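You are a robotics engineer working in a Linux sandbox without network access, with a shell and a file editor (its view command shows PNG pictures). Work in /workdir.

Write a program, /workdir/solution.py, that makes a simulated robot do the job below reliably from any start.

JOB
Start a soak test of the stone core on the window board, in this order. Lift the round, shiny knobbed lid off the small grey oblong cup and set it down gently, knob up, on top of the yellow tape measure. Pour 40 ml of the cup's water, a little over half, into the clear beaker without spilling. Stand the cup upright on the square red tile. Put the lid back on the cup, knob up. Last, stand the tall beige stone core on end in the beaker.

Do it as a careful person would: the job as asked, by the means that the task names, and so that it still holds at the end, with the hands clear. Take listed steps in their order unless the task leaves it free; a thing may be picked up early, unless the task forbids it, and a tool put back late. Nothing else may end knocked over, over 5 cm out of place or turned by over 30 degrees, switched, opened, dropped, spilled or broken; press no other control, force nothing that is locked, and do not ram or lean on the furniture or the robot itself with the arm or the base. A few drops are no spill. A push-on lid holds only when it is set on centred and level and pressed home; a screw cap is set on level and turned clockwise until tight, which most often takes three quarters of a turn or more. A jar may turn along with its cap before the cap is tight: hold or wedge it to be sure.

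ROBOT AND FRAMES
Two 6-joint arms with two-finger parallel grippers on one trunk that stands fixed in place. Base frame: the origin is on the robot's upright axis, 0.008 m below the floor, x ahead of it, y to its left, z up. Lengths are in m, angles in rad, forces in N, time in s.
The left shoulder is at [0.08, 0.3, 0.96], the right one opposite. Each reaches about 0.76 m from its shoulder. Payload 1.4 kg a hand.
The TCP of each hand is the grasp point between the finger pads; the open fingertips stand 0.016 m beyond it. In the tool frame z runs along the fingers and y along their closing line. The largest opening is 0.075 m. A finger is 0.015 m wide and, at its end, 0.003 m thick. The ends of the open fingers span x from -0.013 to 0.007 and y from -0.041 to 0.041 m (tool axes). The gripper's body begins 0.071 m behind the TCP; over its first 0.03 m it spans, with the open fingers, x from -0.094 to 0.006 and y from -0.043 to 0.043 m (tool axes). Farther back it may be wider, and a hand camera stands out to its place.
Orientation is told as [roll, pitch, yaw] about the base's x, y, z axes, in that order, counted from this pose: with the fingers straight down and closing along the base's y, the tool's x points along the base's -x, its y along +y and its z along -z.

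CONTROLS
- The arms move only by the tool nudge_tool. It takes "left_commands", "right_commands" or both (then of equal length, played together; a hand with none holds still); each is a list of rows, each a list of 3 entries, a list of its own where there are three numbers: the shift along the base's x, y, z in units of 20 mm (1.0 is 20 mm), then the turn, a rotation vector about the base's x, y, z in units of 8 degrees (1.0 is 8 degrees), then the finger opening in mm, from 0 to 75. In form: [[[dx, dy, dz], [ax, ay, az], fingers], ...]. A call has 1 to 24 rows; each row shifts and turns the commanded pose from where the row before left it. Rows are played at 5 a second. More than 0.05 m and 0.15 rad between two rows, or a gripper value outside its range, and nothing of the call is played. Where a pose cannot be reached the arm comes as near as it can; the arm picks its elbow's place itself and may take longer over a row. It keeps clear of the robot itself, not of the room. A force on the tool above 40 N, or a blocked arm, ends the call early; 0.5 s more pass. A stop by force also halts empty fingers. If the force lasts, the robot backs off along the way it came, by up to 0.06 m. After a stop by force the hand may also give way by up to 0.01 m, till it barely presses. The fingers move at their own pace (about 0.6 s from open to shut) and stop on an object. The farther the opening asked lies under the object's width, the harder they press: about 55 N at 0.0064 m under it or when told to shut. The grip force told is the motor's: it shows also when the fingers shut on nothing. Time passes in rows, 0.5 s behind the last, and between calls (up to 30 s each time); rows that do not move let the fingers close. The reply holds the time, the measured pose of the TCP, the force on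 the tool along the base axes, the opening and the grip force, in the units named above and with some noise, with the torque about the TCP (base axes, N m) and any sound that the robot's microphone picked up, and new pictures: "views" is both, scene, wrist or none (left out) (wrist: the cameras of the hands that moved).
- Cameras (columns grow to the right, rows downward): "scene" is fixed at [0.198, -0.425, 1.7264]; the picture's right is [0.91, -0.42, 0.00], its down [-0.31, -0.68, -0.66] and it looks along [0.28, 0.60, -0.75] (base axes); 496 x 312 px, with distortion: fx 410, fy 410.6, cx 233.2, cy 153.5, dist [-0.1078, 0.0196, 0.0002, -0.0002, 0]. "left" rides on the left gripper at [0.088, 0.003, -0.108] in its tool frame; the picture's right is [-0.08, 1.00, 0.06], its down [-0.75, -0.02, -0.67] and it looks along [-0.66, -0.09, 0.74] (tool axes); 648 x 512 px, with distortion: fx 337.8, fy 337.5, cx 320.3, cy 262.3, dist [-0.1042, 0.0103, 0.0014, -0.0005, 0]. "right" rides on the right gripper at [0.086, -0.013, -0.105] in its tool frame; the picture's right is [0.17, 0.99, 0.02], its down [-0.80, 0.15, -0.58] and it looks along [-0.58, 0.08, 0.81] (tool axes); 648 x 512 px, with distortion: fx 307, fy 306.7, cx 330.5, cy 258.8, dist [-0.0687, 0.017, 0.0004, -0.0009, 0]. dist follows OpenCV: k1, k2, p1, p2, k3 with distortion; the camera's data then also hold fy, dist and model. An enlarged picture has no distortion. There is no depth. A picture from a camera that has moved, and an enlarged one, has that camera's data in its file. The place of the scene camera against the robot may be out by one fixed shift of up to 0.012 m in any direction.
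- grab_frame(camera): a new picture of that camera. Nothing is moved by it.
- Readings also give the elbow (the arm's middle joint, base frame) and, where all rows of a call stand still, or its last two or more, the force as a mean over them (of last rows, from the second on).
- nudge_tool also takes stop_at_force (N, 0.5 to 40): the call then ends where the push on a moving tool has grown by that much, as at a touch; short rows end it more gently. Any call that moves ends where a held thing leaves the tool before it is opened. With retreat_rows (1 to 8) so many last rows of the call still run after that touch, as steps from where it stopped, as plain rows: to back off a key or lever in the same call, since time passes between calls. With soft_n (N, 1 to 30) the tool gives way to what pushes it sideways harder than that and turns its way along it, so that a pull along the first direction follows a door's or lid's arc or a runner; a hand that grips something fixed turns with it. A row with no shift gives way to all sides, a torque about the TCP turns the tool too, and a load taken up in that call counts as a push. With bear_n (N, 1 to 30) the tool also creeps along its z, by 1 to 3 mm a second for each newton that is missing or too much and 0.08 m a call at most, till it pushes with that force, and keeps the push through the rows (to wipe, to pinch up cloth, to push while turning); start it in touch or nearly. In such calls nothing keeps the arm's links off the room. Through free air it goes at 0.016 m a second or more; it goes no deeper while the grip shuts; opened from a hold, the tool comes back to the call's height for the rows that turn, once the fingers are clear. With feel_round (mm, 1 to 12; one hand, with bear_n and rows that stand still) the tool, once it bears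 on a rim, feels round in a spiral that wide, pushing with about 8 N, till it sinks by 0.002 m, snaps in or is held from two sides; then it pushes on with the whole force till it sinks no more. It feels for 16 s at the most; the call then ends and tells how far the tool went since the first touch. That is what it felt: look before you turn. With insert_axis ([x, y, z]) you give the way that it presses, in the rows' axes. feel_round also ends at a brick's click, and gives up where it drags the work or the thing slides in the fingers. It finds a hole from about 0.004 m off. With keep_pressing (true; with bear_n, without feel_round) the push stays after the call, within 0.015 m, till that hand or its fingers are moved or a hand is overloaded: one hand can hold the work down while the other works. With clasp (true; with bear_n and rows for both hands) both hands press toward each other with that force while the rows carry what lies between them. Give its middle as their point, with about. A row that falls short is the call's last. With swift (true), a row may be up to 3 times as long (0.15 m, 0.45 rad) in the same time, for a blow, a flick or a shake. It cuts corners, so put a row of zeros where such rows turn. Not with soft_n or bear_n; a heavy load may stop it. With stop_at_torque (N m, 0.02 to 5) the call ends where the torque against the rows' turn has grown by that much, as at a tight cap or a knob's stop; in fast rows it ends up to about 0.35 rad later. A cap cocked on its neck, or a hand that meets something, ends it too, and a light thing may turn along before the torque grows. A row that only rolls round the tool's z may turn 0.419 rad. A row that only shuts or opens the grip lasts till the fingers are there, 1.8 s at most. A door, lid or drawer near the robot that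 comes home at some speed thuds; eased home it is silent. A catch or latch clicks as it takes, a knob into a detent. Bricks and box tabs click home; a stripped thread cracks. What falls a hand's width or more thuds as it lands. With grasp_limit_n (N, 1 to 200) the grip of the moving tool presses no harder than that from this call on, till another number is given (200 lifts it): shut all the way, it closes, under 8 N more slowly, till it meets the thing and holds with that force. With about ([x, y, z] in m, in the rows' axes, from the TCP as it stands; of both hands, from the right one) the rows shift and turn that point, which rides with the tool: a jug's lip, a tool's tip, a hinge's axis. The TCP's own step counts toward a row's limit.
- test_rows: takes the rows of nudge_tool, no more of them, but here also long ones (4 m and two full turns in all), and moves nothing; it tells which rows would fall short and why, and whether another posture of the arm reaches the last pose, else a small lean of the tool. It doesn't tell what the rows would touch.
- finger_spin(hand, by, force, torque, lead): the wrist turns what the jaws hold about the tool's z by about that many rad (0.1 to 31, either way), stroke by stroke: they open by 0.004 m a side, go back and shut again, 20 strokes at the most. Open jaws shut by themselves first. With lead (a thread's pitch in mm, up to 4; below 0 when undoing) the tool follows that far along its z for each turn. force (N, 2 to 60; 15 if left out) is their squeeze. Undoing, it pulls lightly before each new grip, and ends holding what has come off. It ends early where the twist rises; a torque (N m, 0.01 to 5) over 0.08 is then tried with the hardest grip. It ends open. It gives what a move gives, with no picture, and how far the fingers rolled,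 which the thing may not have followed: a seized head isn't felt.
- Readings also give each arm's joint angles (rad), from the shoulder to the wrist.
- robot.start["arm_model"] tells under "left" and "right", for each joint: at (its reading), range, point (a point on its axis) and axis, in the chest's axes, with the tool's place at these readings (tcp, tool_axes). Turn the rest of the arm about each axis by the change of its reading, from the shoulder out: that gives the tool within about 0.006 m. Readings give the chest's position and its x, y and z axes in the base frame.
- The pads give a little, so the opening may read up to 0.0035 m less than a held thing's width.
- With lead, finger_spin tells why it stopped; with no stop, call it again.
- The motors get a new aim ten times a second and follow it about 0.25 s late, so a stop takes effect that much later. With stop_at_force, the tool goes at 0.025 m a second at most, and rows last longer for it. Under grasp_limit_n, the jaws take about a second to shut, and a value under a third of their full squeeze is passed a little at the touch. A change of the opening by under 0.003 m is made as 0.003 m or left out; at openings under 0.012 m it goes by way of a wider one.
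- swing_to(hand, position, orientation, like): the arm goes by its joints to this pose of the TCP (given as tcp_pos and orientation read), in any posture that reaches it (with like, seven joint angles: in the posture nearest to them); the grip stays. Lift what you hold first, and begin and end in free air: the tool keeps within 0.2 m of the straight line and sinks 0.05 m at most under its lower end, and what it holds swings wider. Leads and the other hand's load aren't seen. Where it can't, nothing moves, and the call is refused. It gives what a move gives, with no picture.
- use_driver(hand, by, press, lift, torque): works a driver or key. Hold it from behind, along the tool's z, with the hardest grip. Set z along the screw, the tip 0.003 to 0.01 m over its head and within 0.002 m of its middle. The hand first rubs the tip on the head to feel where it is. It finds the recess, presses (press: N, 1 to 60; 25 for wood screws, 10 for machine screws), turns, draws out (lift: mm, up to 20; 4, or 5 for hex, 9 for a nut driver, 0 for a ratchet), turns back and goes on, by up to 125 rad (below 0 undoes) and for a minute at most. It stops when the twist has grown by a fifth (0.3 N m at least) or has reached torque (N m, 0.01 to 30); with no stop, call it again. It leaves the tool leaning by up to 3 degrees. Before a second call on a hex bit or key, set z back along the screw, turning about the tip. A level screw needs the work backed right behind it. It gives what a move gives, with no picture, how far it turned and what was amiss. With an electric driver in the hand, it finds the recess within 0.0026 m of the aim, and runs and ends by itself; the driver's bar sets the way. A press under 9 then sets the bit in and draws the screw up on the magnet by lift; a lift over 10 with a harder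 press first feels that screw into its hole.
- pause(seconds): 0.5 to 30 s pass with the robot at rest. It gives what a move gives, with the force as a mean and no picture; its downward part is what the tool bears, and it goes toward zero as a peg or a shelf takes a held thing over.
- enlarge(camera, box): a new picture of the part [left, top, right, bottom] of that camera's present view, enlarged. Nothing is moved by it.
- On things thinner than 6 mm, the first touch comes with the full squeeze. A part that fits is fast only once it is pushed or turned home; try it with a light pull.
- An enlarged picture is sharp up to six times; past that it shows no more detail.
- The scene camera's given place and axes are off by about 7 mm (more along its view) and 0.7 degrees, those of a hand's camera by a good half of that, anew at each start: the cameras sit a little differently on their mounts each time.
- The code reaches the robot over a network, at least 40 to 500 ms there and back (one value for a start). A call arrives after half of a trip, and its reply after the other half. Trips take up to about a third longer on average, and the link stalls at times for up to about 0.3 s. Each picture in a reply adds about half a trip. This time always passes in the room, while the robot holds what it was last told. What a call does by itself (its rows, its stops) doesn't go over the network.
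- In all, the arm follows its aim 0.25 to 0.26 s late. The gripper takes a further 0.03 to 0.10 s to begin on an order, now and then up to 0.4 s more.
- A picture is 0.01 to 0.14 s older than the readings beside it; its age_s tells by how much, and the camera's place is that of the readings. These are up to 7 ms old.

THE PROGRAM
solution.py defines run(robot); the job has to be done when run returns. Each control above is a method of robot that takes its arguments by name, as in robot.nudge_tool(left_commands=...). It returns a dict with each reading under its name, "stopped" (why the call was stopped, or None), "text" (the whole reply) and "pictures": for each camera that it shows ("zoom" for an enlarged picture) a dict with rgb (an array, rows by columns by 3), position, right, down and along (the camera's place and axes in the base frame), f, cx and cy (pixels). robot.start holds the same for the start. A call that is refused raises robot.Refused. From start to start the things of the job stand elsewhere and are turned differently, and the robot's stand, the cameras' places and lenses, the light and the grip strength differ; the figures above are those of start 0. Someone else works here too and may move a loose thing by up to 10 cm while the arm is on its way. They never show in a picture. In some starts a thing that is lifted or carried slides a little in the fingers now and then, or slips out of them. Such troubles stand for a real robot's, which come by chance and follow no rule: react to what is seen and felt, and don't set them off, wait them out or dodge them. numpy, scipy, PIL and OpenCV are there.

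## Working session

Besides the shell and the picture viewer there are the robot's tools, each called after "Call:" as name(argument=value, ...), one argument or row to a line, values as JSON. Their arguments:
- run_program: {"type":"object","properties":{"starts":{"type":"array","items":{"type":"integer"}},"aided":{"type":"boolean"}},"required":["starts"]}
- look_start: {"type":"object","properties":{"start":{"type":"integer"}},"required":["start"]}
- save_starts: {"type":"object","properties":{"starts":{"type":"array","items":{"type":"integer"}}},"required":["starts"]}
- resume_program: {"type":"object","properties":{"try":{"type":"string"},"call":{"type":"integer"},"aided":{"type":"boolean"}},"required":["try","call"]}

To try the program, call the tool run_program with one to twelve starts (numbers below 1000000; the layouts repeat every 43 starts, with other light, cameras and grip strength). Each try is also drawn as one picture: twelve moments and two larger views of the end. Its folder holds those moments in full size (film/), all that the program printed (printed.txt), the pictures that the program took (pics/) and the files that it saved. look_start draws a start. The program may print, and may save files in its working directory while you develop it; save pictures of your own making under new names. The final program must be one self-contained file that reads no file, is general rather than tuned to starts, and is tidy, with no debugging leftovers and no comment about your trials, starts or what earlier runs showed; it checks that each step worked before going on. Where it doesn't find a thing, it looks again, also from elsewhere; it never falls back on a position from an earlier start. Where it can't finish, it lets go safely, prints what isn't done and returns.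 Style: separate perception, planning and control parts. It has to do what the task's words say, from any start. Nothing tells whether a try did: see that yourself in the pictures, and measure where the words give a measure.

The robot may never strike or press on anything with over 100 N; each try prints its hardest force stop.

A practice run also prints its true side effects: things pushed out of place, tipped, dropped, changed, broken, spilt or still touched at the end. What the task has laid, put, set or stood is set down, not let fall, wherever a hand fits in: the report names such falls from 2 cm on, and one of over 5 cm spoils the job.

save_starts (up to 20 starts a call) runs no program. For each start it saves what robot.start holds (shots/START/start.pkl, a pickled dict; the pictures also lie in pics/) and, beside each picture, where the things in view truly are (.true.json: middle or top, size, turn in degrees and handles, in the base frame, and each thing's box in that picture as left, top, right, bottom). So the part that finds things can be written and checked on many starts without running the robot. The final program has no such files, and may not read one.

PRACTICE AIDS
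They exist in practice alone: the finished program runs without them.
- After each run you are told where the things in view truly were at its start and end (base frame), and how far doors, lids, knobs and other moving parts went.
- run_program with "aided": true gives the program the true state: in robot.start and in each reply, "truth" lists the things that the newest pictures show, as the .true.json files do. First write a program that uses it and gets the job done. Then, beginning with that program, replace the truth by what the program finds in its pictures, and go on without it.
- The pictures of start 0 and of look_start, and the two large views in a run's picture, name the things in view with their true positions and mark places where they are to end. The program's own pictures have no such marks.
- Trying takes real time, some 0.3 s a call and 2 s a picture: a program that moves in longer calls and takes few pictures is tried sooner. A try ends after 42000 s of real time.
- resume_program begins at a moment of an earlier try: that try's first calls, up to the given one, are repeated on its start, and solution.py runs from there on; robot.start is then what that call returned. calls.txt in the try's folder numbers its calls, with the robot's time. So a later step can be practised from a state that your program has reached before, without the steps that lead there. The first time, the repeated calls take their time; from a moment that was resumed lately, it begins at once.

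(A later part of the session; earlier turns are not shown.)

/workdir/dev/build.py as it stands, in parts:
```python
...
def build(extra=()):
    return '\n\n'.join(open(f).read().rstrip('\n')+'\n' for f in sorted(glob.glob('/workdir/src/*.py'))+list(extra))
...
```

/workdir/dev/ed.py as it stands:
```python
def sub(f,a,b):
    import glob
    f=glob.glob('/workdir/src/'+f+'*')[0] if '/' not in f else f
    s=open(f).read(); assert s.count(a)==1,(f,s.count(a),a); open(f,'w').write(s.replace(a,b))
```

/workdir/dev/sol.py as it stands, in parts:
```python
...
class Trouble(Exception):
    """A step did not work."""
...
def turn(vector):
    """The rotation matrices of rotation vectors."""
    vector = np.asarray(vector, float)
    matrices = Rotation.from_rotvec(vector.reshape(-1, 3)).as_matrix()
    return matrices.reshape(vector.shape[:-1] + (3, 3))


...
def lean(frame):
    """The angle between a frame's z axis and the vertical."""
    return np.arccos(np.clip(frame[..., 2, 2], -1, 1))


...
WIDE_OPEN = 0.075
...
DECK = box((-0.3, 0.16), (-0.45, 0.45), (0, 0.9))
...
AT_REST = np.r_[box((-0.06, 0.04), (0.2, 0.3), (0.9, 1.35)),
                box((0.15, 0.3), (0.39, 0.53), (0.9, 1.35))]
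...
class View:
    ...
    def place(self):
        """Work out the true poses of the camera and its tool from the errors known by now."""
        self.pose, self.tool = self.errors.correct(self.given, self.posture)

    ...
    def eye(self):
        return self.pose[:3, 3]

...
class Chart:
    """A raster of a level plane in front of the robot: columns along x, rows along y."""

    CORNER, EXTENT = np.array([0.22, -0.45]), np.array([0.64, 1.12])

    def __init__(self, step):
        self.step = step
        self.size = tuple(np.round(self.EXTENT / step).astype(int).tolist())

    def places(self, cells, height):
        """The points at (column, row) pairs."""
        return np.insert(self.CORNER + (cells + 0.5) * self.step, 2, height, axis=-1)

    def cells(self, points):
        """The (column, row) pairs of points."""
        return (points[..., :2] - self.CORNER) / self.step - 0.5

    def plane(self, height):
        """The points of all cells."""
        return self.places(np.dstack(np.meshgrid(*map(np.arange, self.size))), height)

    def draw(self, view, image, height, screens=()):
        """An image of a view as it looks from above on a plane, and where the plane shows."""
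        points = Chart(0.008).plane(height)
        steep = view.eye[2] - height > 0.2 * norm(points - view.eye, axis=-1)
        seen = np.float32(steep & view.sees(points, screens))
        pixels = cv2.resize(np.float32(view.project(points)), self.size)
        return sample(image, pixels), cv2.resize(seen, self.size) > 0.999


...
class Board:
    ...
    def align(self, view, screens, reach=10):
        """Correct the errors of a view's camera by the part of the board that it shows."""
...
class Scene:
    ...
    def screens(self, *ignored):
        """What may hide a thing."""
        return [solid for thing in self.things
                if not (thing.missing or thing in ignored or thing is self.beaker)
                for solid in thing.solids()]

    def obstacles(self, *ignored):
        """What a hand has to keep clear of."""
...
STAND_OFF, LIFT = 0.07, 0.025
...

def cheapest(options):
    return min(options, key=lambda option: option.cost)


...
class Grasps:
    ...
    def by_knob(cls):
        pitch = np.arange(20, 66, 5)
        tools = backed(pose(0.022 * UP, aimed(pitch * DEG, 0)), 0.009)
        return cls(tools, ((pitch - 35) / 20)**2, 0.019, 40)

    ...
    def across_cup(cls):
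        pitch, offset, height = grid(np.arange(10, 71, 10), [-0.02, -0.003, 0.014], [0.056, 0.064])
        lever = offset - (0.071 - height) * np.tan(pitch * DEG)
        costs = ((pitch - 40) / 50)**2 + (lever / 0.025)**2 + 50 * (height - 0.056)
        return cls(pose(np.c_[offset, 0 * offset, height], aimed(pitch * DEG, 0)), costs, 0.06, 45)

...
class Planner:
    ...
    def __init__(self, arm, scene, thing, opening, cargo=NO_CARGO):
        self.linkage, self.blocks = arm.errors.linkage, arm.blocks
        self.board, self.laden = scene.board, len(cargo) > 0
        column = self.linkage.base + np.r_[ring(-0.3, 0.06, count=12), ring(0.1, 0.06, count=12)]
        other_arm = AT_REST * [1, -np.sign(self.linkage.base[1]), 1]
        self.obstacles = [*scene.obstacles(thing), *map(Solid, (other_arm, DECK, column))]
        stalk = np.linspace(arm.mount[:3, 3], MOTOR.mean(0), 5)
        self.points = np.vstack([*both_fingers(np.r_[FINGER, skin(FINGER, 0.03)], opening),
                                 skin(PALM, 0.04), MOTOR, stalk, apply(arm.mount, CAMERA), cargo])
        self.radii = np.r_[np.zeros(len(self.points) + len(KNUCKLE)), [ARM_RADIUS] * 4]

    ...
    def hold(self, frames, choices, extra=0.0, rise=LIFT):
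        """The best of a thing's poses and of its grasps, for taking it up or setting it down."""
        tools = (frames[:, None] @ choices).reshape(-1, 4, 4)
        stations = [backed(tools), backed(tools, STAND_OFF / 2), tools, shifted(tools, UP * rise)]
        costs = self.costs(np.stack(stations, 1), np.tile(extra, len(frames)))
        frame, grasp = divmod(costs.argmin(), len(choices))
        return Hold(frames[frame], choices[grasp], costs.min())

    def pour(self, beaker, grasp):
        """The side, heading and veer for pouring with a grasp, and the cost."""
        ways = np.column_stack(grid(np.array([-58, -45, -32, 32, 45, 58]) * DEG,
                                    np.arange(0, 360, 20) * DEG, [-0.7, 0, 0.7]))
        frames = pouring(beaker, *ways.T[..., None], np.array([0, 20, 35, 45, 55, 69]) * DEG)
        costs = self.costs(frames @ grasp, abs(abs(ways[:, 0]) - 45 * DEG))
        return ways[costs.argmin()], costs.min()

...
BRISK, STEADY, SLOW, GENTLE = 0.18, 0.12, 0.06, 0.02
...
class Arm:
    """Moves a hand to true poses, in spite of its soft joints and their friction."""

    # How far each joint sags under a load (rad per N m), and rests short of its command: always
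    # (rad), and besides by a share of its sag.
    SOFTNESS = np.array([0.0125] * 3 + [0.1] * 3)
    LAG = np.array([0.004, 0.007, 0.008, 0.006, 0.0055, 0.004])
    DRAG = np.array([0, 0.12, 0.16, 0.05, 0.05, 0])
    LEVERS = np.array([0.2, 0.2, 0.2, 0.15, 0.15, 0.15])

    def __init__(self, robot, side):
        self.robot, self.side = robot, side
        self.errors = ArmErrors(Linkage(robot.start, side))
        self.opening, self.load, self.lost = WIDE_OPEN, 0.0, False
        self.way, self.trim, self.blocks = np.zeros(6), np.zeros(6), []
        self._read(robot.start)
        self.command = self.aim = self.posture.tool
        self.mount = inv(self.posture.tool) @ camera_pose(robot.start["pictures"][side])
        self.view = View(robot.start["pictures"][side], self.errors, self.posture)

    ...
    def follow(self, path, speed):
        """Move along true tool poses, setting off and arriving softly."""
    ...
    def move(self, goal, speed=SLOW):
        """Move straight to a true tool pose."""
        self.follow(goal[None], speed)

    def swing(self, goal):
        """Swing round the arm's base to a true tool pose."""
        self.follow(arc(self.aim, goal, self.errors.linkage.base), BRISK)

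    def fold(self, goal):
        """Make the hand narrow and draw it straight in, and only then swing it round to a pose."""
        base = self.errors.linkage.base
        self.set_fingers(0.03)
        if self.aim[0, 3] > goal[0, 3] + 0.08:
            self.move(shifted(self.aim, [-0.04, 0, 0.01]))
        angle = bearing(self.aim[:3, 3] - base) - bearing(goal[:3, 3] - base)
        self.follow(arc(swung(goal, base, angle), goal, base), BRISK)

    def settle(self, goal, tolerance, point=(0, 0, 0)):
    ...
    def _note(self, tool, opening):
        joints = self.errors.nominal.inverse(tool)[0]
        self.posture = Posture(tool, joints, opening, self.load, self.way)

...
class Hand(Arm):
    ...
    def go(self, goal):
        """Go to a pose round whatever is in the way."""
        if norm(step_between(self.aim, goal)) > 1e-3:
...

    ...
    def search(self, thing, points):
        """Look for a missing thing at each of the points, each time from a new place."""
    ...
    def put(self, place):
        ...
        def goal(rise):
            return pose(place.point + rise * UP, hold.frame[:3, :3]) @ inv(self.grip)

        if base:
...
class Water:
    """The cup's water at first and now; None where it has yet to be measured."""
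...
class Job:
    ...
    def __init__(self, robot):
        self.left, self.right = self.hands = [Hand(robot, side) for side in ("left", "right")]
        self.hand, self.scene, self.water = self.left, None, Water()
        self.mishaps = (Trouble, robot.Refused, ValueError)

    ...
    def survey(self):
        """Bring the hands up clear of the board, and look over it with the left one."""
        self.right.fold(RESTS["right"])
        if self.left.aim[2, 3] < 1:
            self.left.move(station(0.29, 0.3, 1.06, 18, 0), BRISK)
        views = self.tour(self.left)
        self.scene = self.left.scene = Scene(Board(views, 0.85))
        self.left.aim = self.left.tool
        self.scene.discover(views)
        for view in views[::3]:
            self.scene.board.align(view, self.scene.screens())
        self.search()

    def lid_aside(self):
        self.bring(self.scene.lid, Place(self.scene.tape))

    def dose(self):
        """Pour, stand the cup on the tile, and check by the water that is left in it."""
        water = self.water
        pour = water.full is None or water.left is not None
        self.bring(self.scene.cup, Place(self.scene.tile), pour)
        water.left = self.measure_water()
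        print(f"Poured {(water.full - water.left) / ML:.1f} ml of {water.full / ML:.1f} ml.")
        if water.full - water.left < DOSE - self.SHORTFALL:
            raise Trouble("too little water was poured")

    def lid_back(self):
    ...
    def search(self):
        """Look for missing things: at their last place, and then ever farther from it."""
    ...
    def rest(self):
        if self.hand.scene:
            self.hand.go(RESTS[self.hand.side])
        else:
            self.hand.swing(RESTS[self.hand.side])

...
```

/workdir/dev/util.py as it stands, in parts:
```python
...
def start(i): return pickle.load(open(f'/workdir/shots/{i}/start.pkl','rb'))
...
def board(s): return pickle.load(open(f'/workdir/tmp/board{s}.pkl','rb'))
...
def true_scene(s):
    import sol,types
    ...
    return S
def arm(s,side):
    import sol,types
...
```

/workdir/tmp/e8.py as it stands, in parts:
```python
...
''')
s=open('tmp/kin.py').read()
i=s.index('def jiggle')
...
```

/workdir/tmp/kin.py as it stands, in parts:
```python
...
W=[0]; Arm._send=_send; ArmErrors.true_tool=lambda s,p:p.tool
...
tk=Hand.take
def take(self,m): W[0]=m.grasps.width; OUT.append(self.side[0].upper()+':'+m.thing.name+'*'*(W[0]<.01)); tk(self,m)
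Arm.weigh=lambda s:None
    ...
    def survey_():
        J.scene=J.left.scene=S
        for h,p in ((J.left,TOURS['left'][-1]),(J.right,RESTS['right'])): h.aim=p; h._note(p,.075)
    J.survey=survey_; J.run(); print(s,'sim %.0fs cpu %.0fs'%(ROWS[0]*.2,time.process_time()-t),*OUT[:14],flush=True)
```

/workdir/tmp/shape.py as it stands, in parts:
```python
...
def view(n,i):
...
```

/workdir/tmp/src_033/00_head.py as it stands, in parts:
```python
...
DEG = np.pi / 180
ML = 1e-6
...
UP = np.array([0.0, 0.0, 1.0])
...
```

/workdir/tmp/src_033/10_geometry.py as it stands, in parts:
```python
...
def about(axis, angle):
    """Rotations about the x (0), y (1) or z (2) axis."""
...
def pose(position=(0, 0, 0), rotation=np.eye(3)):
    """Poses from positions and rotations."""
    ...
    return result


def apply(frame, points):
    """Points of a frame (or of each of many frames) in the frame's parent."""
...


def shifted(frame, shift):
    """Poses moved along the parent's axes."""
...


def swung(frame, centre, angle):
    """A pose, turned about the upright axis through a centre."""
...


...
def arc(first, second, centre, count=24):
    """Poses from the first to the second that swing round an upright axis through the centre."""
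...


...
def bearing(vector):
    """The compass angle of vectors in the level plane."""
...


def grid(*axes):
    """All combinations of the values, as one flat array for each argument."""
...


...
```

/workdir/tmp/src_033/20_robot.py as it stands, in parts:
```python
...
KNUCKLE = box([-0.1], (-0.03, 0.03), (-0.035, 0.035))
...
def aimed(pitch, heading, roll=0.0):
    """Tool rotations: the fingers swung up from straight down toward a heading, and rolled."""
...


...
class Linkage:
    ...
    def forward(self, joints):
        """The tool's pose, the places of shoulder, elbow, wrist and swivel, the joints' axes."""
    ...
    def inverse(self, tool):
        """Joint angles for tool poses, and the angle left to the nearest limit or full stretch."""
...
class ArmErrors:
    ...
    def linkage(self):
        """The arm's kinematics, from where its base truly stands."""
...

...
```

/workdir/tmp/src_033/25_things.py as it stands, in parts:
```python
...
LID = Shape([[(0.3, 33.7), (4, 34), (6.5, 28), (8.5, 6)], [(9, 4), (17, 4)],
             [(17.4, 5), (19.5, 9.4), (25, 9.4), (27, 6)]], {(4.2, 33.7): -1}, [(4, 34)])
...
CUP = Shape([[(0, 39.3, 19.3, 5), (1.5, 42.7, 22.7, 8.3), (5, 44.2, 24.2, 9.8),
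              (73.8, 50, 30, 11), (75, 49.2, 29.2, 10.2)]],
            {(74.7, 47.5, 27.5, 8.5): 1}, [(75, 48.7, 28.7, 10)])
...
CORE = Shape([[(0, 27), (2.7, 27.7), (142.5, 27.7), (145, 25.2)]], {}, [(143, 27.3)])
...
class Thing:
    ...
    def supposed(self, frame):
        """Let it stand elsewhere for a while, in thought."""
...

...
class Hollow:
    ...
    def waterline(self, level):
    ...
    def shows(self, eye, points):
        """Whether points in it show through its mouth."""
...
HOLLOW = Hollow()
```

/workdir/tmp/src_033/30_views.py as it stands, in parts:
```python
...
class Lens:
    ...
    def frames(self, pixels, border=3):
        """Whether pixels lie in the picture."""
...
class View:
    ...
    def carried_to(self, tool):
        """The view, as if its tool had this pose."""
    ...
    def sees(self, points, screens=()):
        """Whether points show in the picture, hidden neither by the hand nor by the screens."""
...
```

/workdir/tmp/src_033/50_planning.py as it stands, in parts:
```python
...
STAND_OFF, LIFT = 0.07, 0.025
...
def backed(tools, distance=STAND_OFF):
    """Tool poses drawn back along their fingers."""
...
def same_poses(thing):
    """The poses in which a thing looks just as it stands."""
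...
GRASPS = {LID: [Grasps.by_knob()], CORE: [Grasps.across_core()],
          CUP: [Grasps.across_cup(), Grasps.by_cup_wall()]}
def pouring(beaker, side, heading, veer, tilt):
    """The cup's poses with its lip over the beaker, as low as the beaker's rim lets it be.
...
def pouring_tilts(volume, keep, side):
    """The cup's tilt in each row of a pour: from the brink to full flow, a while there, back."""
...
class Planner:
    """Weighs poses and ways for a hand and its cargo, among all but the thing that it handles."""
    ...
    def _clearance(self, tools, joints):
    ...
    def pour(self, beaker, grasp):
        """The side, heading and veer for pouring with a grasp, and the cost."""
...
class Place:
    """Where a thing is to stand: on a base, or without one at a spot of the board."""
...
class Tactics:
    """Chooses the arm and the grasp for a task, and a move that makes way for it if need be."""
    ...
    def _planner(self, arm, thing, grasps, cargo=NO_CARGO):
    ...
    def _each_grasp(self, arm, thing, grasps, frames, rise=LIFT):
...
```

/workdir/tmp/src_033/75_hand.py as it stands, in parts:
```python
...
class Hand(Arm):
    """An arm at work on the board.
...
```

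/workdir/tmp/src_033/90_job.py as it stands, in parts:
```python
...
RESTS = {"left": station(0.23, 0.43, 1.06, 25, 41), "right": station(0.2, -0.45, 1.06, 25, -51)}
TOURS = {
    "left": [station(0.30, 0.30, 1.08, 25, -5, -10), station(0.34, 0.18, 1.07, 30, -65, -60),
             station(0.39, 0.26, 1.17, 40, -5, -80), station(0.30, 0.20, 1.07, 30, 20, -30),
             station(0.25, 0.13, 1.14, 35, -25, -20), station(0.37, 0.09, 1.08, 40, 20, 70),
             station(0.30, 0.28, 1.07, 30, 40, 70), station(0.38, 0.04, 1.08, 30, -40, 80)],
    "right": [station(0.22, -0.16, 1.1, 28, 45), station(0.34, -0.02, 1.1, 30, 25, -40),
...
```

View /workdir/tmp/a.png

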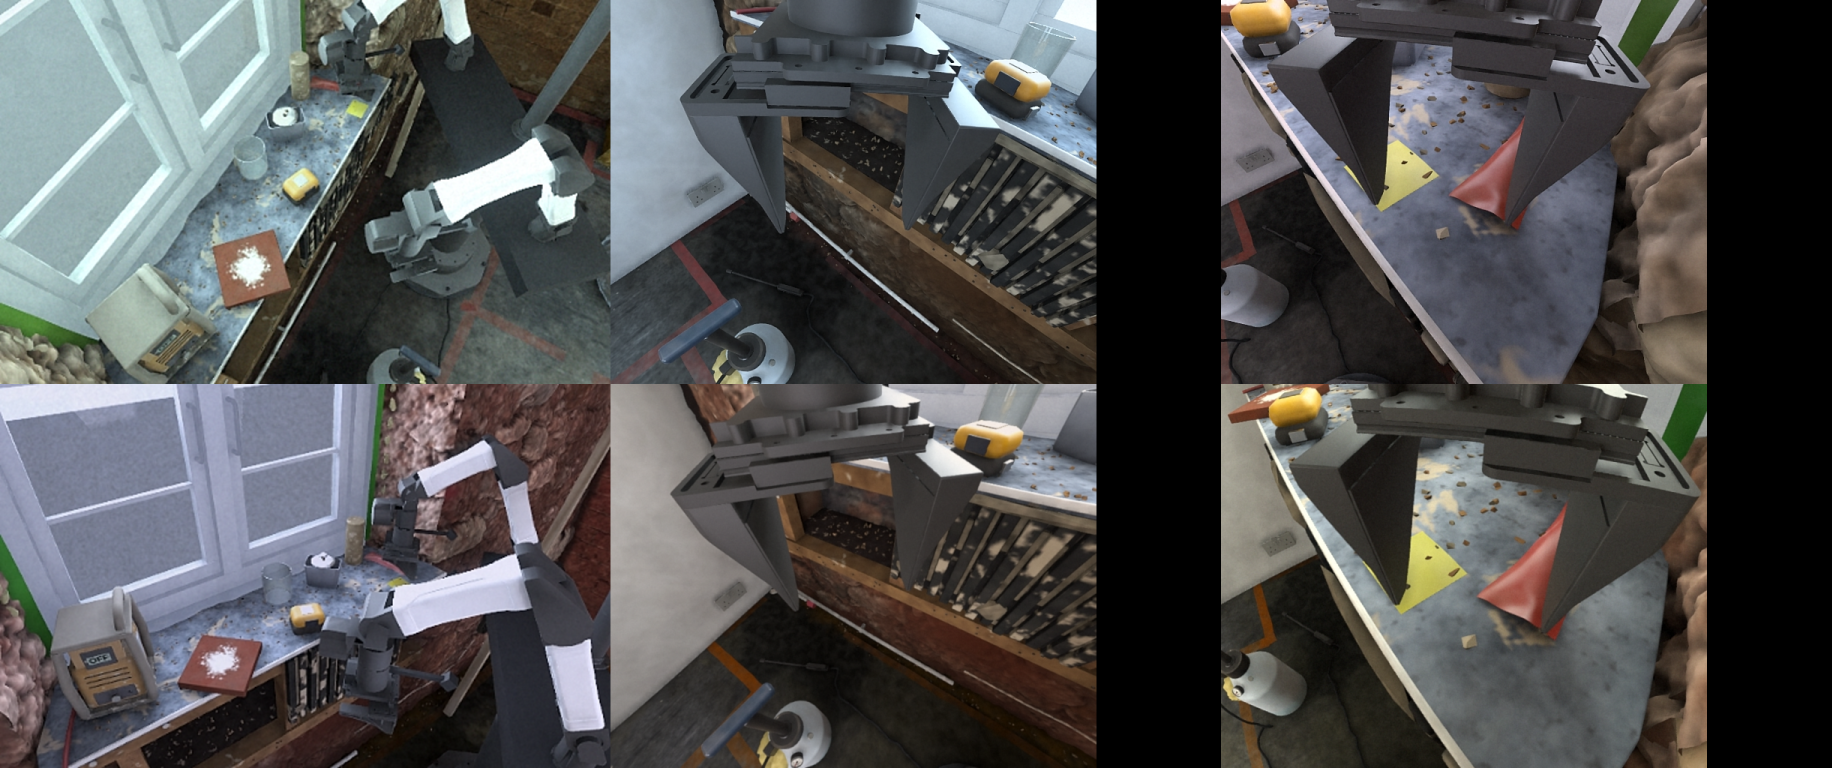

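```bash
cd /workdir && cat > tmp/h2.py <<'E'
import sys; sys.path.insert(0,'/workdir/dev')
from util import *; import sol; from sol import *
np.set_printoptions(precision=1,suppress=True,linewidth=200)
s=int(sys.argv[1]); S=true_scene(s); arms=[arm(s,k) for k in ('left','right')]; T=Tactics(S,arms)
def c(h): return np.array([x.cost for x in h])
lid0=S.lid.pose
for a in arms:
    print(a.side); g=GRASPS[LID][0]; S.lid.pose=lid0
    print(' lid take',c(T._each_grasp(a,S.lid,g,same_poses(S.lid))))
    print(' lid tape',c(T._each_grasp(a,S.lid,g,Place(S.tape).frames(S.lid))))
    S.lid.pose=pose(S.tape.top); g=GRASPS[CUP][0]
    f=lambda x:x.reshape(7,-1).min(1)
    print(' cup take',f(c(T._each_grasp(a,S.cup,g,same_poses(S.cup)))))
    print(' cup tile',f(c(T._each_grasp(a,S.cup,g,Place(S.tile).frames(S.cup)))))
    P=[T._planner(a,S.cup,g,apply(inv(t),CUP.skin)).pour(S.beaker,t) for t in g.tools]
    print(' cup pour',f(np.array([p[1] for p in P])),min(P,key=lambda p:p[1])[0]/DEG)
    with S.cup.supposed(pose(S.tile.top)):
        print(' lid back',c(T._each_grasp(a,S.lid,GRASPS[LID][0],Place(S.cup).frames(S.lid))))
        S.lid.pose=pose(S.cup.top); g=GRASPS[CORE][0]
        print(' core take',f(c(T._each_grasp(a,S.core,g,same_poses(S.core)))))
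        print(' core in  ',f(c(T._each_grasp(a,S.core,g,Place(S.beaker,inside=True).frames(S.core),.11))))
L=arms[0].errors.linkage; print(np.array([L.offset,L.upper,L.fore,L.neck])*1000,L.swivel*1000,L.base*1000,L.limits/DEG,L.straight/DEG)
E
OMP_NUM_THREADS=1 python3 tmp/h2.py 39
```

```text
left
 lid take [inf inf inf inf inf inf inf inf inf inf]
 lid tape [inf inf inf inf inf 2.1 2.2 2.6 3.1 3.7]
 cup take [inf inf inf inf inf inf inf]
 cup tile [inf inf inf inf inf inf  3.]
 cup pour [inf inf inf inf inf inf inf] [-58.    0.  -40.1]
 lid back [inf inf inf inf inf inf inf inf inf inf]
 core take [inf inf inf inf inf inf 7.4]
 core in   [inf inf inf inf inf inf inf]
right
 lid take [inf inf inf inf inf 2.4 2.3 2.6 3.1 3.7]
 lid tape [inf inf inf inf inf inf inf inf 3.4 4. ]
 cup take [inf inf inf 1.8 0.3 1.  inf]
 cup tile [inf inf inf inf inf inf inf]
 cup pour [inf inf inf inf inf inf inf] [-58.    0.  -40.1]
 lid back [inf inf inf inf inf inf inf inf inf inf]
 core take [inf 4.5 1.5 0.5 0.6 1.2 3.3]
 core in   [inf inf inf inf inf inf inf]
[ 20.  264.  252.2  74. ] [ -44.     0.  -166.3] [ 60.  299.9 960.1] [[-173.  -88.    2.  -88.  -88. -118.]
 [ 148.  118.  175.   88.   88.  118.]] 13.75812118221573
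```

```bash
cd /workdir && cat > tmp/h3.py <<'E'
import sys; sys.path.insert(0,'/workdir/dev')
from util import *; import sol; from sol import *
np.set_printoptions(precision=2,suppress=True,linewidth=200)
s=int(sys.argv[1]); S=true_scene(s); arms=[arm(s,k) for k in ('left','right')]; T=Tactics(S,arms)
S.lid.pose=pose(S.tape.top)
def best(pl,paths):
    j,sp=pl.linkage.inverse(paths); sp=sp.min(-1); o=np.argsort(-sp)[:60]
    room=pl._clearance(paths[o],j[o]).min(-2); ok=room.min(-1)>.004
    if not ok.any(): return 0,'sp %.2f blocked o%d %.0fmm'%(sp[o[0]],room[0].argmin(),1000*room[0].min())
    k=ok.argmax(); return o[k],'sp %.2f room %.0f(o%d)'%(sp[o[k]],1000*room[k].min(),room[k].argmin())
def hold(pl,frames,g,rise=LIFT):
    t=frames@g; return best(pl,np.stack([backed(t),backed(t,.035),t,shifted(t,UP*rise)],1))[1]
for a in arms:
    print(a.side)
    for pitch in (50,60,70,80,90):
        for off in (-.02,):
            g=pose([off,0,.064],aimed(pitch*DEG,0)); pl=Planner(a,S,S.cup,.06,apply(inv(g),CUP.skin)); o=[]
            for side in (45,58,70):
                ways=np.column_stack(grid(np.array([-side,side])*DEG,np.arange(0,360,10)*DEG,[-.7,0,.7]))
                fr=pouring(S.beaker,*ways.T[...,None],np.array([0,20,35,45,55,69])*DEG)
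                k,t=best(pl,fr@g); o.append('%d: %s'%(side,t))
            print(' pour',pitch,off,' | '.join(o),' || tile',hold(Planner(a,S,S.cup,.074),Place(S.tile).frames(S.cup),g))
    if a.side=='left':
      for near in (0,.015,.03):
        with S.cup.supposed(pose(S.tile.top-[near,0,0])):
            pl=Planner(a,S,S.lid,.033)
            print(' lid',near,[ (p,hold(pl,Place(S.cup).frames(S.lid),backed(pose(.022*UP,aimed(p*DEG,0)),.009))) for p in (60,65,70,75,80)])
      print(' lid take',[ (p,hold(pl,same_poses(S.lid),backed(pose(.022*UP,aimed(p*DEG,0)),.009))) for p in (60,65,70,75,80)])
    with S.cup.supposed(pose(S.tile.top)), S.lid.supposed(pose(S.tile.top+.075*UP)):
        pl=Planner(a,S,S.core,.07)
        for h in (.104,.116,.128):
            print(' core',h,[(p,hold(pl,same_poses(S.core),pose(h*UP,aimed(p*DEG,0))),hold(pl,Place(S.beaker,inside=True).frames(S.core),pose(h*UP,aimed(p*DEG,0)),.11)) for p in (80,90,100)])
E
OMP_NUM_THREADS=1 python3 tmp/h3.py 39
```

```text
left
 pour 50 -0.02 45: sp -1.45 room 9(o9) | 58: sp -1.10 room 9(o9) | 70: sp -0.83 room 9(o9)  || tile sp -0.50 room 40(o1)
 pour 60 -0.02 45: sp -1.20 room 8(o9) | 58: sp -0.80 room 7(o1) | 70: sp -0.52 room 9(o9)  || tile sp -0.19 room 40(o1)
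 pour 70 -0.02 45: sp -0.98 room 8(o9) | 58: sp -0.55 room 9(o9) | 70: sp -0.26 room 9(o9)  || tile sp 0.19 room 40(o1)
 pour 80 -0.02 45: sp -0.83 room 8(o9) | 58: sp -0.35 room 9(o9) | 70: sp 0.09 room 9(o9)  || tile sp 0.32 room 32(o0)
 pour 90 -0.02 45: sp -0.69 room 8(o9) | 58: sp -0.22 room 9(o9) | 70: sp 0.23 room 9(o9)  || tile sp 0.39 room 19(o0)
 lid 0 [(60, 'sp -0.38 room 12(o4)'), (65, 'sp -0.23 room 13(o4)'), (70, 'sp 0.02 room 13(o4)'), (75, 'sp 0.15 room 13(o4)'), (80, 'sp 0.23 room 14(o4)')]
 lid 0.015 [(60, 'sp -0.27 room 12(o4)'), (65, 'sp -0.03 room 13(o4)'), (70, 'sp 0.14 room 13(o4)'), (75, 'sp 0.23 room 13(o4)'), (80, 'sp 0.30 room 14(o4)')]
 lid 0.03 [(60, 'sp -0.16 room 12(o4)'), (65, 'sp 0.11 room 13(o4)'), (70, 'sp 0.22 room 13(o4)'), (75, 'sp 0.30 room 13(o4)'), (80, 'sp 0.36 room 14(o4)')]
 lid take [(60, 'sp 0.44 room 12(o5)'), (65, 'sp 0.50 room 13(o5)'), (70, 'sp 0.55 room 13(o5)'), (75, 'sp 0.60 room 13(o5)'), (80, 'sp 0.64 room 14(o5)')]
 core 0.104 [(80, 'sp -0.19 room 10(o0)', 'sp -0.51 room 8(o9)'), (90, 'sp 0.08 blocked o0 -13mm', 'sp -0.17 blocked o8 -22mm'), (100, 'sp 0.14 blocked o0 -44mm', 'sp 0.08 blocked o0 -41mm')]
 core 0.116 [(80, 'sp -0.21 room 22(o0)', 'sp -0.54 room 20(o9)'), (90, 'sp 0.06 blocked o0 -1mm', 'sp -0.20 blocked o8 -25mm'), (100, 'sp 0.13 blocked o0 -32mm', 'sp 0.05 blocked o0 -29mm')]
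 core 0.128 [(80, 'sp -0.24 room 23(o1)', 'sp -0.49 room 4(o8)'), (90, 'sp 0.04 room 11(o0)', 'sp -0.28 room 4(o8)'), (100, 'sp 0.12 blocked o0 -20mm', 'sp 0.01 blocked o8 -21mm')]
right
 pour 50 -0.02 45: sp -1.33 room 5(o1) | 58: sp -0.97 room 9(o9) | 70: sp -0.71 room 9(o9)  || tile sp -2.25 room 21(o4)
 pour 60 -0.02 45: sp -1.07 room 9(o9) | 58: sp -0.68 room 9(o9) | 70: sp -0.40 room 9(o9)  || tile sp -1.87 room 20(o4)
 pour 70 -0.02 45: sp -0.86 room 9(o9) | 58: sp -0.43 room 9(o9) | 70: sp -0.10 room 7(o1)  || tile sp -1.55 room 15(o0)
 pour 80 -0.02 45: sp -0.71 room 9(o9) | 58: sp -0.23 room 9(o9) | 70: sp 0.19 room 9(o9)  || tile sp -1.54 room 7(o0)
 pour 90 -0.02 45: sp -0.58 room 9(o9) | 58: sp -0.00 room 9(o9) | 70: sp 0.30 room 9(o9)  || tile sp -1.60 room 6(o0)
 core 0.104 [(80, 'sp 0.68 room 10(o0)', 'sp -0.24 room 8(o9)'), (90, 'sp 0.37 blocked o0 -13mm', 'sp 0.08 blocked o0 -10mm'), (100, 'sp -0.18 blocked o2 -116mm', 'sp 0.19 blocked o0 -41mm')]
 core 0.116 [(80, 'sp 0.68 room 14(o2)', 'sp -0.27 room 18(o1)'), (90, 'sp 0.40 blocked o2 -118mm', 'sp 0.04 blocked o0 2mm'), (100, 'sp -0.13 blocked o0 -32mm', 'sp 0.17 blocked o0 -29mm')]
 core 0.128 [(80, 'sp 0.68 room 14(o2)', 'sp -0.31 room 18(o1)'), (90, 'sp 0.44 room 11(o0)', 'sp -0.00 room 14(o0)'), (100, 'sp -0.07 blocked o0 -20mm', 'sp 0.15 blocked o0 -17mm')]
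```

```bash
cd /workdir && diff -r src tmp/src_033 && cat > tmp/h4.py <<'E'
import sys; sys.path.insert(0,'/workdir/dev')
from util import *; import sol; from sol import *
np.set_printoptions(precision=0,suppress=True,linewidth=200)
for s in (39,42,41,9,27,31,19,5,21,2,4,26,0,38):
    S=true_scene(s); a=arm(s,'right'); pl=Planner(a,S,None,.03); b=a.errors.linkage.base
    P=np.array([swung(RESTS['right'],b,x*DEG) for x in range(0,101,10)]); c=pl._clearance(P,pl.linkage.inverse(P)[0])
    print(s,'start at %.0f'%((bearing(a.aim[:3,3]-b)-bearing(RESTS['right'][:3,3]-b))/DEG),c[:,2]*1000,c[0,-3:]*1000)
# left tour against right arm drawn in
def pts(pl,T):
    j=pl.linkage.inverse(T)[0]; _,p,ax=pl.linkage.forward(j); sh,e,w,sw=p; x,y=ax[4],ax[3]
    return np.r_[apply(T,pl.points),apply(pose(sw,np.stack([x,y,np.cross(x,y)],-1)),KNUCKLE),[sw],np.linspace(w,e,8),np.linspace(e,sh,8)],np.r_[np.zeros(len(pl.points)+4),[.04]*17]
for s in (39,82,9,14,19,22,27,32):
    S=true_scene(s); r=sol.Hand(__import__('types').SimpleNamespace(start=start(s)),'right'); l=sol.Hand(__import__('types').SimpleNamespace(start=start(s)),'left'); pr=Planner(r,S,None,.03); pl=Planner(l,S,None,.075); o=[]
    for ang in (40,50,62,70,80):
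        A,ra=pts(pr,swung(RESTS['right'],r.errors.linkage.base,ang*DEG)); row=[]
        for inw in (0,-8):
            T=[swung(g,l.errors.linkage.base,inw*DEG) for g in TOURS['left']]; m=1
            for g in np.vstack([arc(x,y,l.errors.linkage.base,8) for x,y in zip(T,T[1:]+T[:1])]):
                B,rb=pts(pl,g); m=min(m,(norm(A[:,None]-B,axis=2)-ra[:,None]-rb).min())
            row.append(int(m*1000))
        o.append((ang,row))
    print(s,o)
for side in (45,58,70,75): print(side,[pouring_tilts(v*ML,(v-40)*ML,side*DEG)[[0,12]]/DEG for v in (65,72,80)])
E
OMP_NUM_THREADS=1 python3 tmp/h4.py; grep -h "== move" runs/02[0-9]_*/trace.txt runs/030_*/trace.txt 2>/dev/null | awk '{print $5,$6,$(NF-2)}' | sort | uniq -c | head -50
```

```text
39 start at 61 [-61. -60. -60. -51. -33.  -9.  19.  40.  40.  40.  40.] [40. 40. 40.]
42 start at 5 [ 37.  12.  -5. -14. -14. -15.  -9.  16.  40.  40.  40.] [40. 40. 40.]
41 start at 60 [40. 38. 20. 11. 10.  9. 30. 40. 40. 40. 40.] [40. 40. 40.]
9 start at 60 [40. 33. 15.  5.  3.  3. 24. 40. 40. 40. 40.] [40. 40. 40.]
27 start at 60 [40. 38. 18.  6.  3.  3. 23. 40. 40. 40. 40.] [40. 40. 40.]
31 start at 60 [40. 40. 32. 22. 23. 24. 40. 40. 40. 40. 40.] [40. 40. 40.]
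19 start at 60 [40. 40. 34. 22. 18. 18. 32. 40. 40. 40. 40.] [40. 40. 40.]
5 start at 46 [40. 40. 33. 23. 22. 22. 28. 40. 40. 40. 40.] [40. 40. 40.]
21 start at 5 [40. 40. 40. 40. 34. 35. 34. 40. 40. 40. 40.] [40. 40. 40.]
2 start at 4 [40. 40. 40. 40. 40. 40. 40. 40. 40. 40. 40.] [40. 40. 40.]
4 start at 5 [40. 40. 40. 40. 40. 40. 40. 40. 40. 40. 40.] [40. 40. 40.]
26 start at 4 [40. 40. 40. 40. 40. 40. 40. 40. 40. 40. 40.] [40. 40. 40.]
0 start at 60 [40. 40. 40. 40. 40. 40. 40. 40. 40. 40. 40.] [40. 40. 40.]
38 start at 46 [40. 40. 40. 40. 40. 40. 40. 40. 40. 40. 40.] [40. 40. 40.]
39 [(40, [207, 168]), (50, [165, 129]), (62, [118, 78]), (70, [90, 49]), (80, [75, 22])]
82 [(40, [207, 168]), (50, [164, 129]), (62, [118, 78]), (70, [89, 49]), (80, [74, 22])]
9 [(40, [207, 168]), (50, [165, 129]), (62, [118, 78]), (70, [89, 49]), (80, [75, 22])]
14 [(40, [207, 168]), (50, [165, 129]), (62, [118, 78]), (70, [89, 49]), (80, [75, 22])]
19 [(40, [207, 168]), (50, [165, 129]), (62, [118, 78]), (70, [89, 49]), (80, [75, 22])]
22 [(40, [207, 168]), (50, [165, 129]), (62, [118, 78]), (70, [89, 49]), (80, [75, 22])]
27 [(40, [207, 168]), (50, [164, 129]), (62, [118, 78]), (70, [89, 49]), (80, [75, 22])]
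32 [(40, [207, 168]), (50, [165, 129]), (62, [118, 78]), (70, [89, 49]), (80, [75, 22])]
45 [array([46., 68.]), array([45., 65.]), array([43., 62.])]
58 [array([48., 69.]), array([47., 66.]), array([45., 64.])]
70 [array([52., 72.]), array([50., 69.]), array([49., 67.])]
75 [array([54., 74.]), array([52., 71.]), array([51., 69.])]
      8 left core 50
     35 left core 60
     21 left core 70
     15 left core 80
      1 left core 90
     18 left cup 30
     11 left cup 40
     65 left cup 50
      4 left cup 60
     10 left cup 70
     87 left lid 30
     25 left lid 35
     20 left lid 40
     13 left lid 45
      3 left lid 50
      6 left lid 55
      2 left lid 60
      2 right core 70
      5 right core 80
      4 right cup 30
     13 right cup 40
     15 right cup 50
      4 right cup 60
      4 right lid 45
```

```bash
cd /workdir && python3 - <<'E'
import sys; sys.path.insert(0,'dev')
from ed import sub
sub('35','np.array([0.64, 1.12])','np.array([0.76, 1.12])')
sub('50','pitch = np.arange(20, 66, 5)','pitch = np.arange(20, 81, 5)')
sub('50','grid(np.arange(10, 71, 10), [-0.02','grid(np.arange(10, 81, 10), [-0.02')
sub('50','''np.array([-58, -45, -32, 32, 45, 58]) * DEG,''','''np.array([-70, -58, -45, -32, 32, 45, 58, 70]) * DEG,''')
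sub('50','''        costs = self.costs(frames @ grasp, abs(abs(ways[:, 0]) - 45 * DEG))
''','''        off_corner = abs(abs(ways[:, 0]) - 45 * DEG)
        costs = self.costs(frames @ grasp, off_corner + 3 * (off_corner > 20 * DEG))
''')
sub('50','''def cheapest(options):''','''def raised(frames, rise, base):
    """A thing's poses lifted. High up at arm's length it leans toward the arm, to stay in reach."""
    out = (frames[..., :3, 3] - base) * [1, 1, 0]
    reach = norm(out, axis=-1, keepdims=True)
    angle = max(rise - LIFT, 0) * np.interp(reach, (0.68, 0.73), (0, 2))
    return pose(frames[..., :3, 3] + rise * UP,
                turn(angle * np.cross(out / reach, UP)) @ frames[..., :3, :3])


def cheapest(options):''')
sub('50','''        tools = (frames[:, None] @ choices).reshape(-1, 4, 4)
        stations = [backed(tools), backed(tools, STAND_OFF / 2), tools, shifted(tools, UP * rise)]
''','''        tools, above = ((each[:, None] @ choices).reshape(-1, 4, 4)
                        for each in (frames, raised(frames, rise, self.linkage.base)))
        stations = [backed(tools), backed(tools, STAND_OFF / 2), tools, above]
''')
sub('75','''            return pose(place.point + rise * UP, hold.frame[:3, :3]) @ inv(self.grip)
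''','''            frame = pose(place.point, hold.frame[:3, :3])
            return raised(frame, rise, self.errors.linkage.base) @ inv(self.grip)
''')
sub('50','''        other_arm = AT_REST * [1, -np.sign(self.linkage.base[1]), 1]
        self.obstacles = [*scene.obstacles(thing), *map(Solid, (other_arm, DECK, column))]
''','''        self.obstacles = [*scene.obstacles(thing), *map(Solid, (arm.neighbour, DECK, column))]
''')
sub('70','''        self.opening, self.load, self.lost = WIDE_OPEN, 0.0, False
''','''        self.neighbour = AT_REST * [1, -1 if side == "left" else 1, 1]
        self.opening, self.load, self.lost = WIDE_OPEN, 0.0, False
''')
sub('70','''    """Moves a hand to true poses, in spite of its soft joints and their friction."""
''','''    """Moves a hand to true poses, in spite of its soft joints and their friction.

    Its neighbour is the room that the other arm takes up meanwhile.
    """
''')
sub('70','''        """Make the hand narrow and draw it straight in, and only then swing it round to a pose."""
''','''        """Make the hand narrow and draw it straight in, till only a swing parts it from a pose."""
''')
sub('70','''        self.follow(arc(swung(goal, base, angle), goal, base), BRISK)
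''','''        self.move(swung(goal, base, angle), BRISK)
''')
sub('90','''        self.hand, self.scene, self.water = self.left, None, Water()
''','''        self.hand, self.scene, self.water, self.rests = self.left, None, Water(), dict(RESTS)
''')
sub('90','''            self.scene.board.align(view, self.scene.screens())
        self.search()
''','''            self.scene.board.align(view, self.scene.screens())
        self.stow_right()
        self.search()

    def stow_right(self):
        """Swing the right arm as far out of the left one's way as the wall lets it."""
        angles = np.arange(0, 81, 10) * DEG
        swings = swung(np.eye(4), self.right.errors.nominal.base, angles)
        planner = Planner(self.right, self.scene, None, WIDE_OPEN)
        costs = planner.costs(swings[:, None] @ RESTS["right"], angles)
        if np.isinf(costs.min()):
            raise Trouble("there is no room for the right arm")
        self.rests["right"] = swings[costs.argmin()] @ RESTS["right"]
        self.left.neighbour = apply(swings[costs.argmin()], AT_REST * [1, -1, 1])
        self.right.swing(self.rests["right"])
''')
sub('90','''            self.hand.go(RESTS[self.hand.side])
        else:
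            self.hand.swing(RESTS[self.hand.side])''','''            self.hand.go(self.rests[self.hand.side])
        else:
            self.hand.swing(self.rests[self.hand.side])''')
s=open('tmp/kin.py').read()
s=s.replace("h._note(p,.075)\n","h._note(p,.075)\n        if hasattr(J,'stow_right'): J.stow_right()\n")
s=s.replace("m.thing.name+'*'*(W[0]<.01))","m.thing.name+'*'*(W[0]<.01)+('%.0f/%.1f'%(180-lean(m.hold.grasp)/DEG,m.cost) if len(sys.argv)>2 else ''))")
open('tmp/kin.py','w').write(s)
E
cat > dev/b.sh <<'E'
# builds dev/sol.py only, leaves solution.py alone
cd /workdir && python3 -c "
import sys; sys.path.insert(0,'dev'); import build; open('dev/sol.py','w').write(build.build())"
E
bash dev/b.sh; OMP_NUM_THREADS=1 python3 tmp/kin.py "[39]" v; sed -i 's/x.reshape(7,-1)/x.reshape(-1,6 if len(x)>20 else 2)/' tmp/h2.py;  OMP_NUM_THREADS=1 python3 tmp/h2.py 39
```

```text
39 sim 167s cpu 7s R:lid60/5.9 R:cup50/18.0 L:cup80/14.4 Trouble: there is no place to look from Trouble: there is no place to look from Trouble: there is no place to look from Trouble: there is no place to look from Trouble: there is no place to look from Trouble: there is no place to look from Trouble: there is no place to look from Trouble: there is no place to look from NOT done: pour 40 ml into the beaker and stand the cup on the tile NOT done: put the lid back on the cup NOT done: stand the core in the beaker
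left
 lid take [ inf  inf  inf  inf  inf  inf  inf  inf  inf  inf  4.8  6.  19.1]
 lid tape [inf inf inf inf inf 2.1 2.2 2.6 3.1 3.7 4.4 5.3 6.2]
 cup take [inf inf inf inf inf inf inf inf]
 cup tile [inf inf inf inf inf inf 3.  4.4]
 cup pour [inf inf inf inf inf inf inf 7.2] [70. 60.  0.]
 lid back [inf inf inf inf inf inf inf inf inf inf inf 5.5 6.4]
 core take [inf inf inf inf inf inf 7.4]
 core in   [ inf  inf  inf  inf  inf  inf 19.5]
right
 lid take [ inf  inf  inf  inf  inf  2.4  2.3  2.6  3.1  3.7  4.5  5.9 18.1]
 lid tape [inf inf inf inf inf inf inf inf 3.4 4.  5.  5.9 6.7]
 cup take [inf inf inf 1.8 0.3 1.  inf inf]
 cup tile [inf inf inf inf inf inf inf inf]
 cup pour [inf inf inf inf inf inf inf 6.7] [-70.  280.   40.1]
 lid back [inf inf inf inf inf inf inf inf inf inf inf inf inf]
 core take [inf 4.5 1.5 0.5 0.6 1.2 3.3]
 core in   [inf inf inf inf inf 2.2 2.8]
[ 20.  264.  252.2  74. ] [ -44.     0.  -166.3] [ 60.  299.9 960.1] [[-173.  -88.    2.  -88.  -88. -118.]
 [ 148.  118.  175.   88.   88.  118.]] 13.75812118221573
```

```bash
cd /workdir && cat > tmp/h5.py <<'E'
import sys; sys.path.insert(0,'/workdir/dev')
from util import *; import sol; from sol import *
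np.set_printoptions(precision=3,suppress=True,linewidth=200)
S=true_scene(39); a=arm(39,'left'); cup=S.cup; cup.pose=pose(S.tile.top,about(2,float(sys.argv[1])*DEG)); S.lid.pose=pose(S.tape.top)
pl=Planner(a,S,None,.075); camera=a.view.carried_to(np.eye(4)); low=HOLLOW.waterline(.008); print(camera.eye)
b=bearing(cup.foot-a.errors.linkage.base)
for pitch in range(10,100,8):
    R=aimed(*grid([pitch*DEG],b+np.array([-30,0,30])*DEG))
    spots=np.column_stack(grid(np.arange(-.03,.25,.03),np.linspace(-.1,.1,5),np.arange(-.05,.45,.02)))
    tools=(pose(cup.middle,R)[:,None]@pose(-spots)).reshape(-1,4,4); sp=pl.linkage.inverse(tools)[1]
    P=apply(cup.pose,cup.shape.corners); seen=camera.sees(apply(inv(tools),P)).mean(1); eyes=apply(tools,camera.eye)
    sh=HOLLOW.shows(apply(inv(cup.pose),eyes)[:,None],low).mean(1)
    q=np.where((sp>.06)&(seen>.8),sh,-1); k=q.argmax(); print(pitch,'shows %.2f seen %.2f sp %.2f'%(q[k],seen[k],sp[k]),spots[k%len(spots)],eyes[k]-cup.top)
E
OMP_NUM_THREADS=1 python3 tmp/h5.py 0
```

```text
[ 0.085  0.009 -0.106]
10 shows -1.00 seen 0.30 sp -2.41 [-0.03 -0.1  -0.05] [-0.043  0.159 -0.002]
18 shows -1.00 seen 0.30 sp -2.17 [-0.03 -0.1  -0.05] [-0.046  0.161 -0.02 ]
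26 shows -1.00 seen 0.30 sp -1.94 [-0.03 -0.1  -0.05] [-0.047  0.162 -0.037]
34 shows -1.00 seen 0.22 sp -1.72 [-0.03 -0.1  -0.05] [-0.046  0.161 -0.055]
42 shows 0.00 seen 1.00 sp 0.07 [-0.03  0.1   0.13] [-0.254  0.059  0.061]
50 shows 0.00 seen 1.00 sp 0.06 [-0.03  0.    0.23] [-0.272  0.191  0.09 ]
58 shows 0.00 seen 1.00 sp 0.08 [-0.03 -0.05  0.17] [-0.214  0.212  0.011]
66 shows 0.00 seen 1.00 sp 0.10 [-0.03 -0.1   0.19] [-0.205  0.266 -0.022]
74 shows 0.00 seen 0.97 sp 0.07 [-0.03 -0.1   0.11] [-0.14   0.223 -0.089]
82 shows 0.00 seen 0.87 sp 0.10 [-0.03 -0.1   0.09] [-0.115  0.207 -0.124]
90 shows 0.00 seen 0.90 sp 0.13 [-0.03 -0.1   0.09] [-0.103  0.199 -0.153]
98 shows 0.00 seen 0.90 sp 0.07 [-0.03 -0.1   0.09] [-0.089  0.189 -0.179]
```

```bash
cd /workdir && sed -i 's/R=aimed(\*grid(\[pitch\*DEG\],b+np.array(\[-30,0,30\])\*DEG))/R=aimed(*grid([pitch*DEG],b+np.array([-30,0,30])*DEG,np.array([-1,1])*float(sys.argv[2])*DEG))/; s/np.arange(-.03,.25,.03),np.linspace(-.1,.1,5),np.arange(-.05,.45,.02)/[.07,.04,.01,-.03],np.linspace(-float(sys.argv[3]),float(sys.argv[3]),5),np.arange(.03,.32,.04)/' tmp/h5.py; for a in "0 90 .1" "0 90 .2" "0 100 .1" "20 90 .1"; do echo $a; OMP_NUM_THREADS=1 python3 tmp/h5.py $a | sed -n 5,11p; done
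```

```text
0 90 .1
34 shows 0.50 seen 1.00 sp 0.24 [ 0.04 -0.1   0.31] [-0.326 -0.026  0.247]
42 shows 0.50 seen 1.00 sp 0.09 [0.04 0.   0.19] [-0.208 -0.033  0.177]
50 shows 0.50 seen 1.00 sp 0.16 [0.04 0.05 0.19] [-0.203 -0.033  0.184]
58 shows 0.50 seen 1.00 sp 0.24 [0.04 0.1  0.19] [-0.206 -0.033  0.197]
66 shows 0.50 seen 1.00 sp 0.11 [ 0.04 -0.1   0.03] [-0.042  0.082  0.118]
74 shows 0.50 seen 0.82 sp 0.31 [ 0.07 -0.1   0.07] [-0.138  0.024  0.116]
82 shows 0.25 seen 0.85 sp 0.31 [ 0.04 -0.1   0.03] [-0.117  0.053  0.09 ]
0 90 .2
34 shows 0.50 seen 1.00 sp 0.24 [ 0.04 -0.1   0.31] [-0.326 -0.026  0.247]
42 shows 0.50 seen 1.00 sp 0.09 [0.04 0.   0.19] [-0.208 -0.033  0.177]
50 shows 0.40 seen 1.00 sp 0.07 [-0.03  0.    0.27] [-0.304 -0.023  0.211]
58 shows 0.50 seen 1.00 sp 0.24 [0.04 0.1  0.19] [-0.206 -0.033  0.197]
66 shows 0.50 seen 1.00 sp 0.11 [ 0.04 -0.1   0.03] [-0.042  0.082  0.118]
74 shows 0.50 seen 1.00 sp 0.12 [-0.03  0.2   0.19] [-0.257  0.032  0.228]
82 shows 0.50 seen 0.92 sp 0.53 [ 0.07 -0.2   0.19] [-0.263  0.031  0.211]
0 100 .1
34 shows 0.45 seen 1.00 sp 0.08 [ 0.04 -0.05  0.27] [-0.255 -0.04   0.246]
42 shows 0.50 seen 1.00 sp 0.19 [0.04 0.   0.19] [-0.202 -0.034  0.182]
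50 shows 0.50 seen 1.00 sp 0.17 [0.04 0.05 0.15] [-0.167 -0.027  0.164]
58 shows 0.50 seen 1.00 sp 0.19 [0.04 0.05 0.07] [-0.126 -0.03   0.097]
66 shows 0.50 seen 0.90 sp 0.10 [ 0.04 -0.1   0.03] [-0.051  0.064  0.123]
74 shows 0.50 seen 0.85 sp 0.36 [0.04 0.1  0.07] [-0.144 -0.02   0.105]
82 shows 0.50 seen 1.00 sp 0.06 [ 0.01 -0.1   0.07] [-0.166 -0.021  0.106]
20 90 .1
34 shows 0.45 seen 1.00 sp 0.27 [-0.03 -0.1   0.31] [-0.33  -0.095  0.247]
42 shows 0.50 seen 1.00 sp 0.12 [0.01 0.   0.19] [-0.209 -0.063  0.177]
50 shows 0.50 seen 0.83 sp 0.07 [0.04 0.05 0.15] [-0.173 -0.035  0.159]
58 shows 0.50 seen 0.92 sp 0.12 [0.04 0.05 0.07] [-0.13  -0.038  0.091]
66 shows 0.50 seen 0.90 sp 0.11 [ 0.04 -0.1   0.03] [-0.042  0.082  0.118]
74 shows 0.50 seen 0.92 sp 0.35 [0.01 0.1  0.07] [-0.149 -0.066  0.098]
82 shows 0.12 seen 1.00 sp 0.13 [ 0.01 -0.1   0.07] [-0.176 -0.004  0.095]
```

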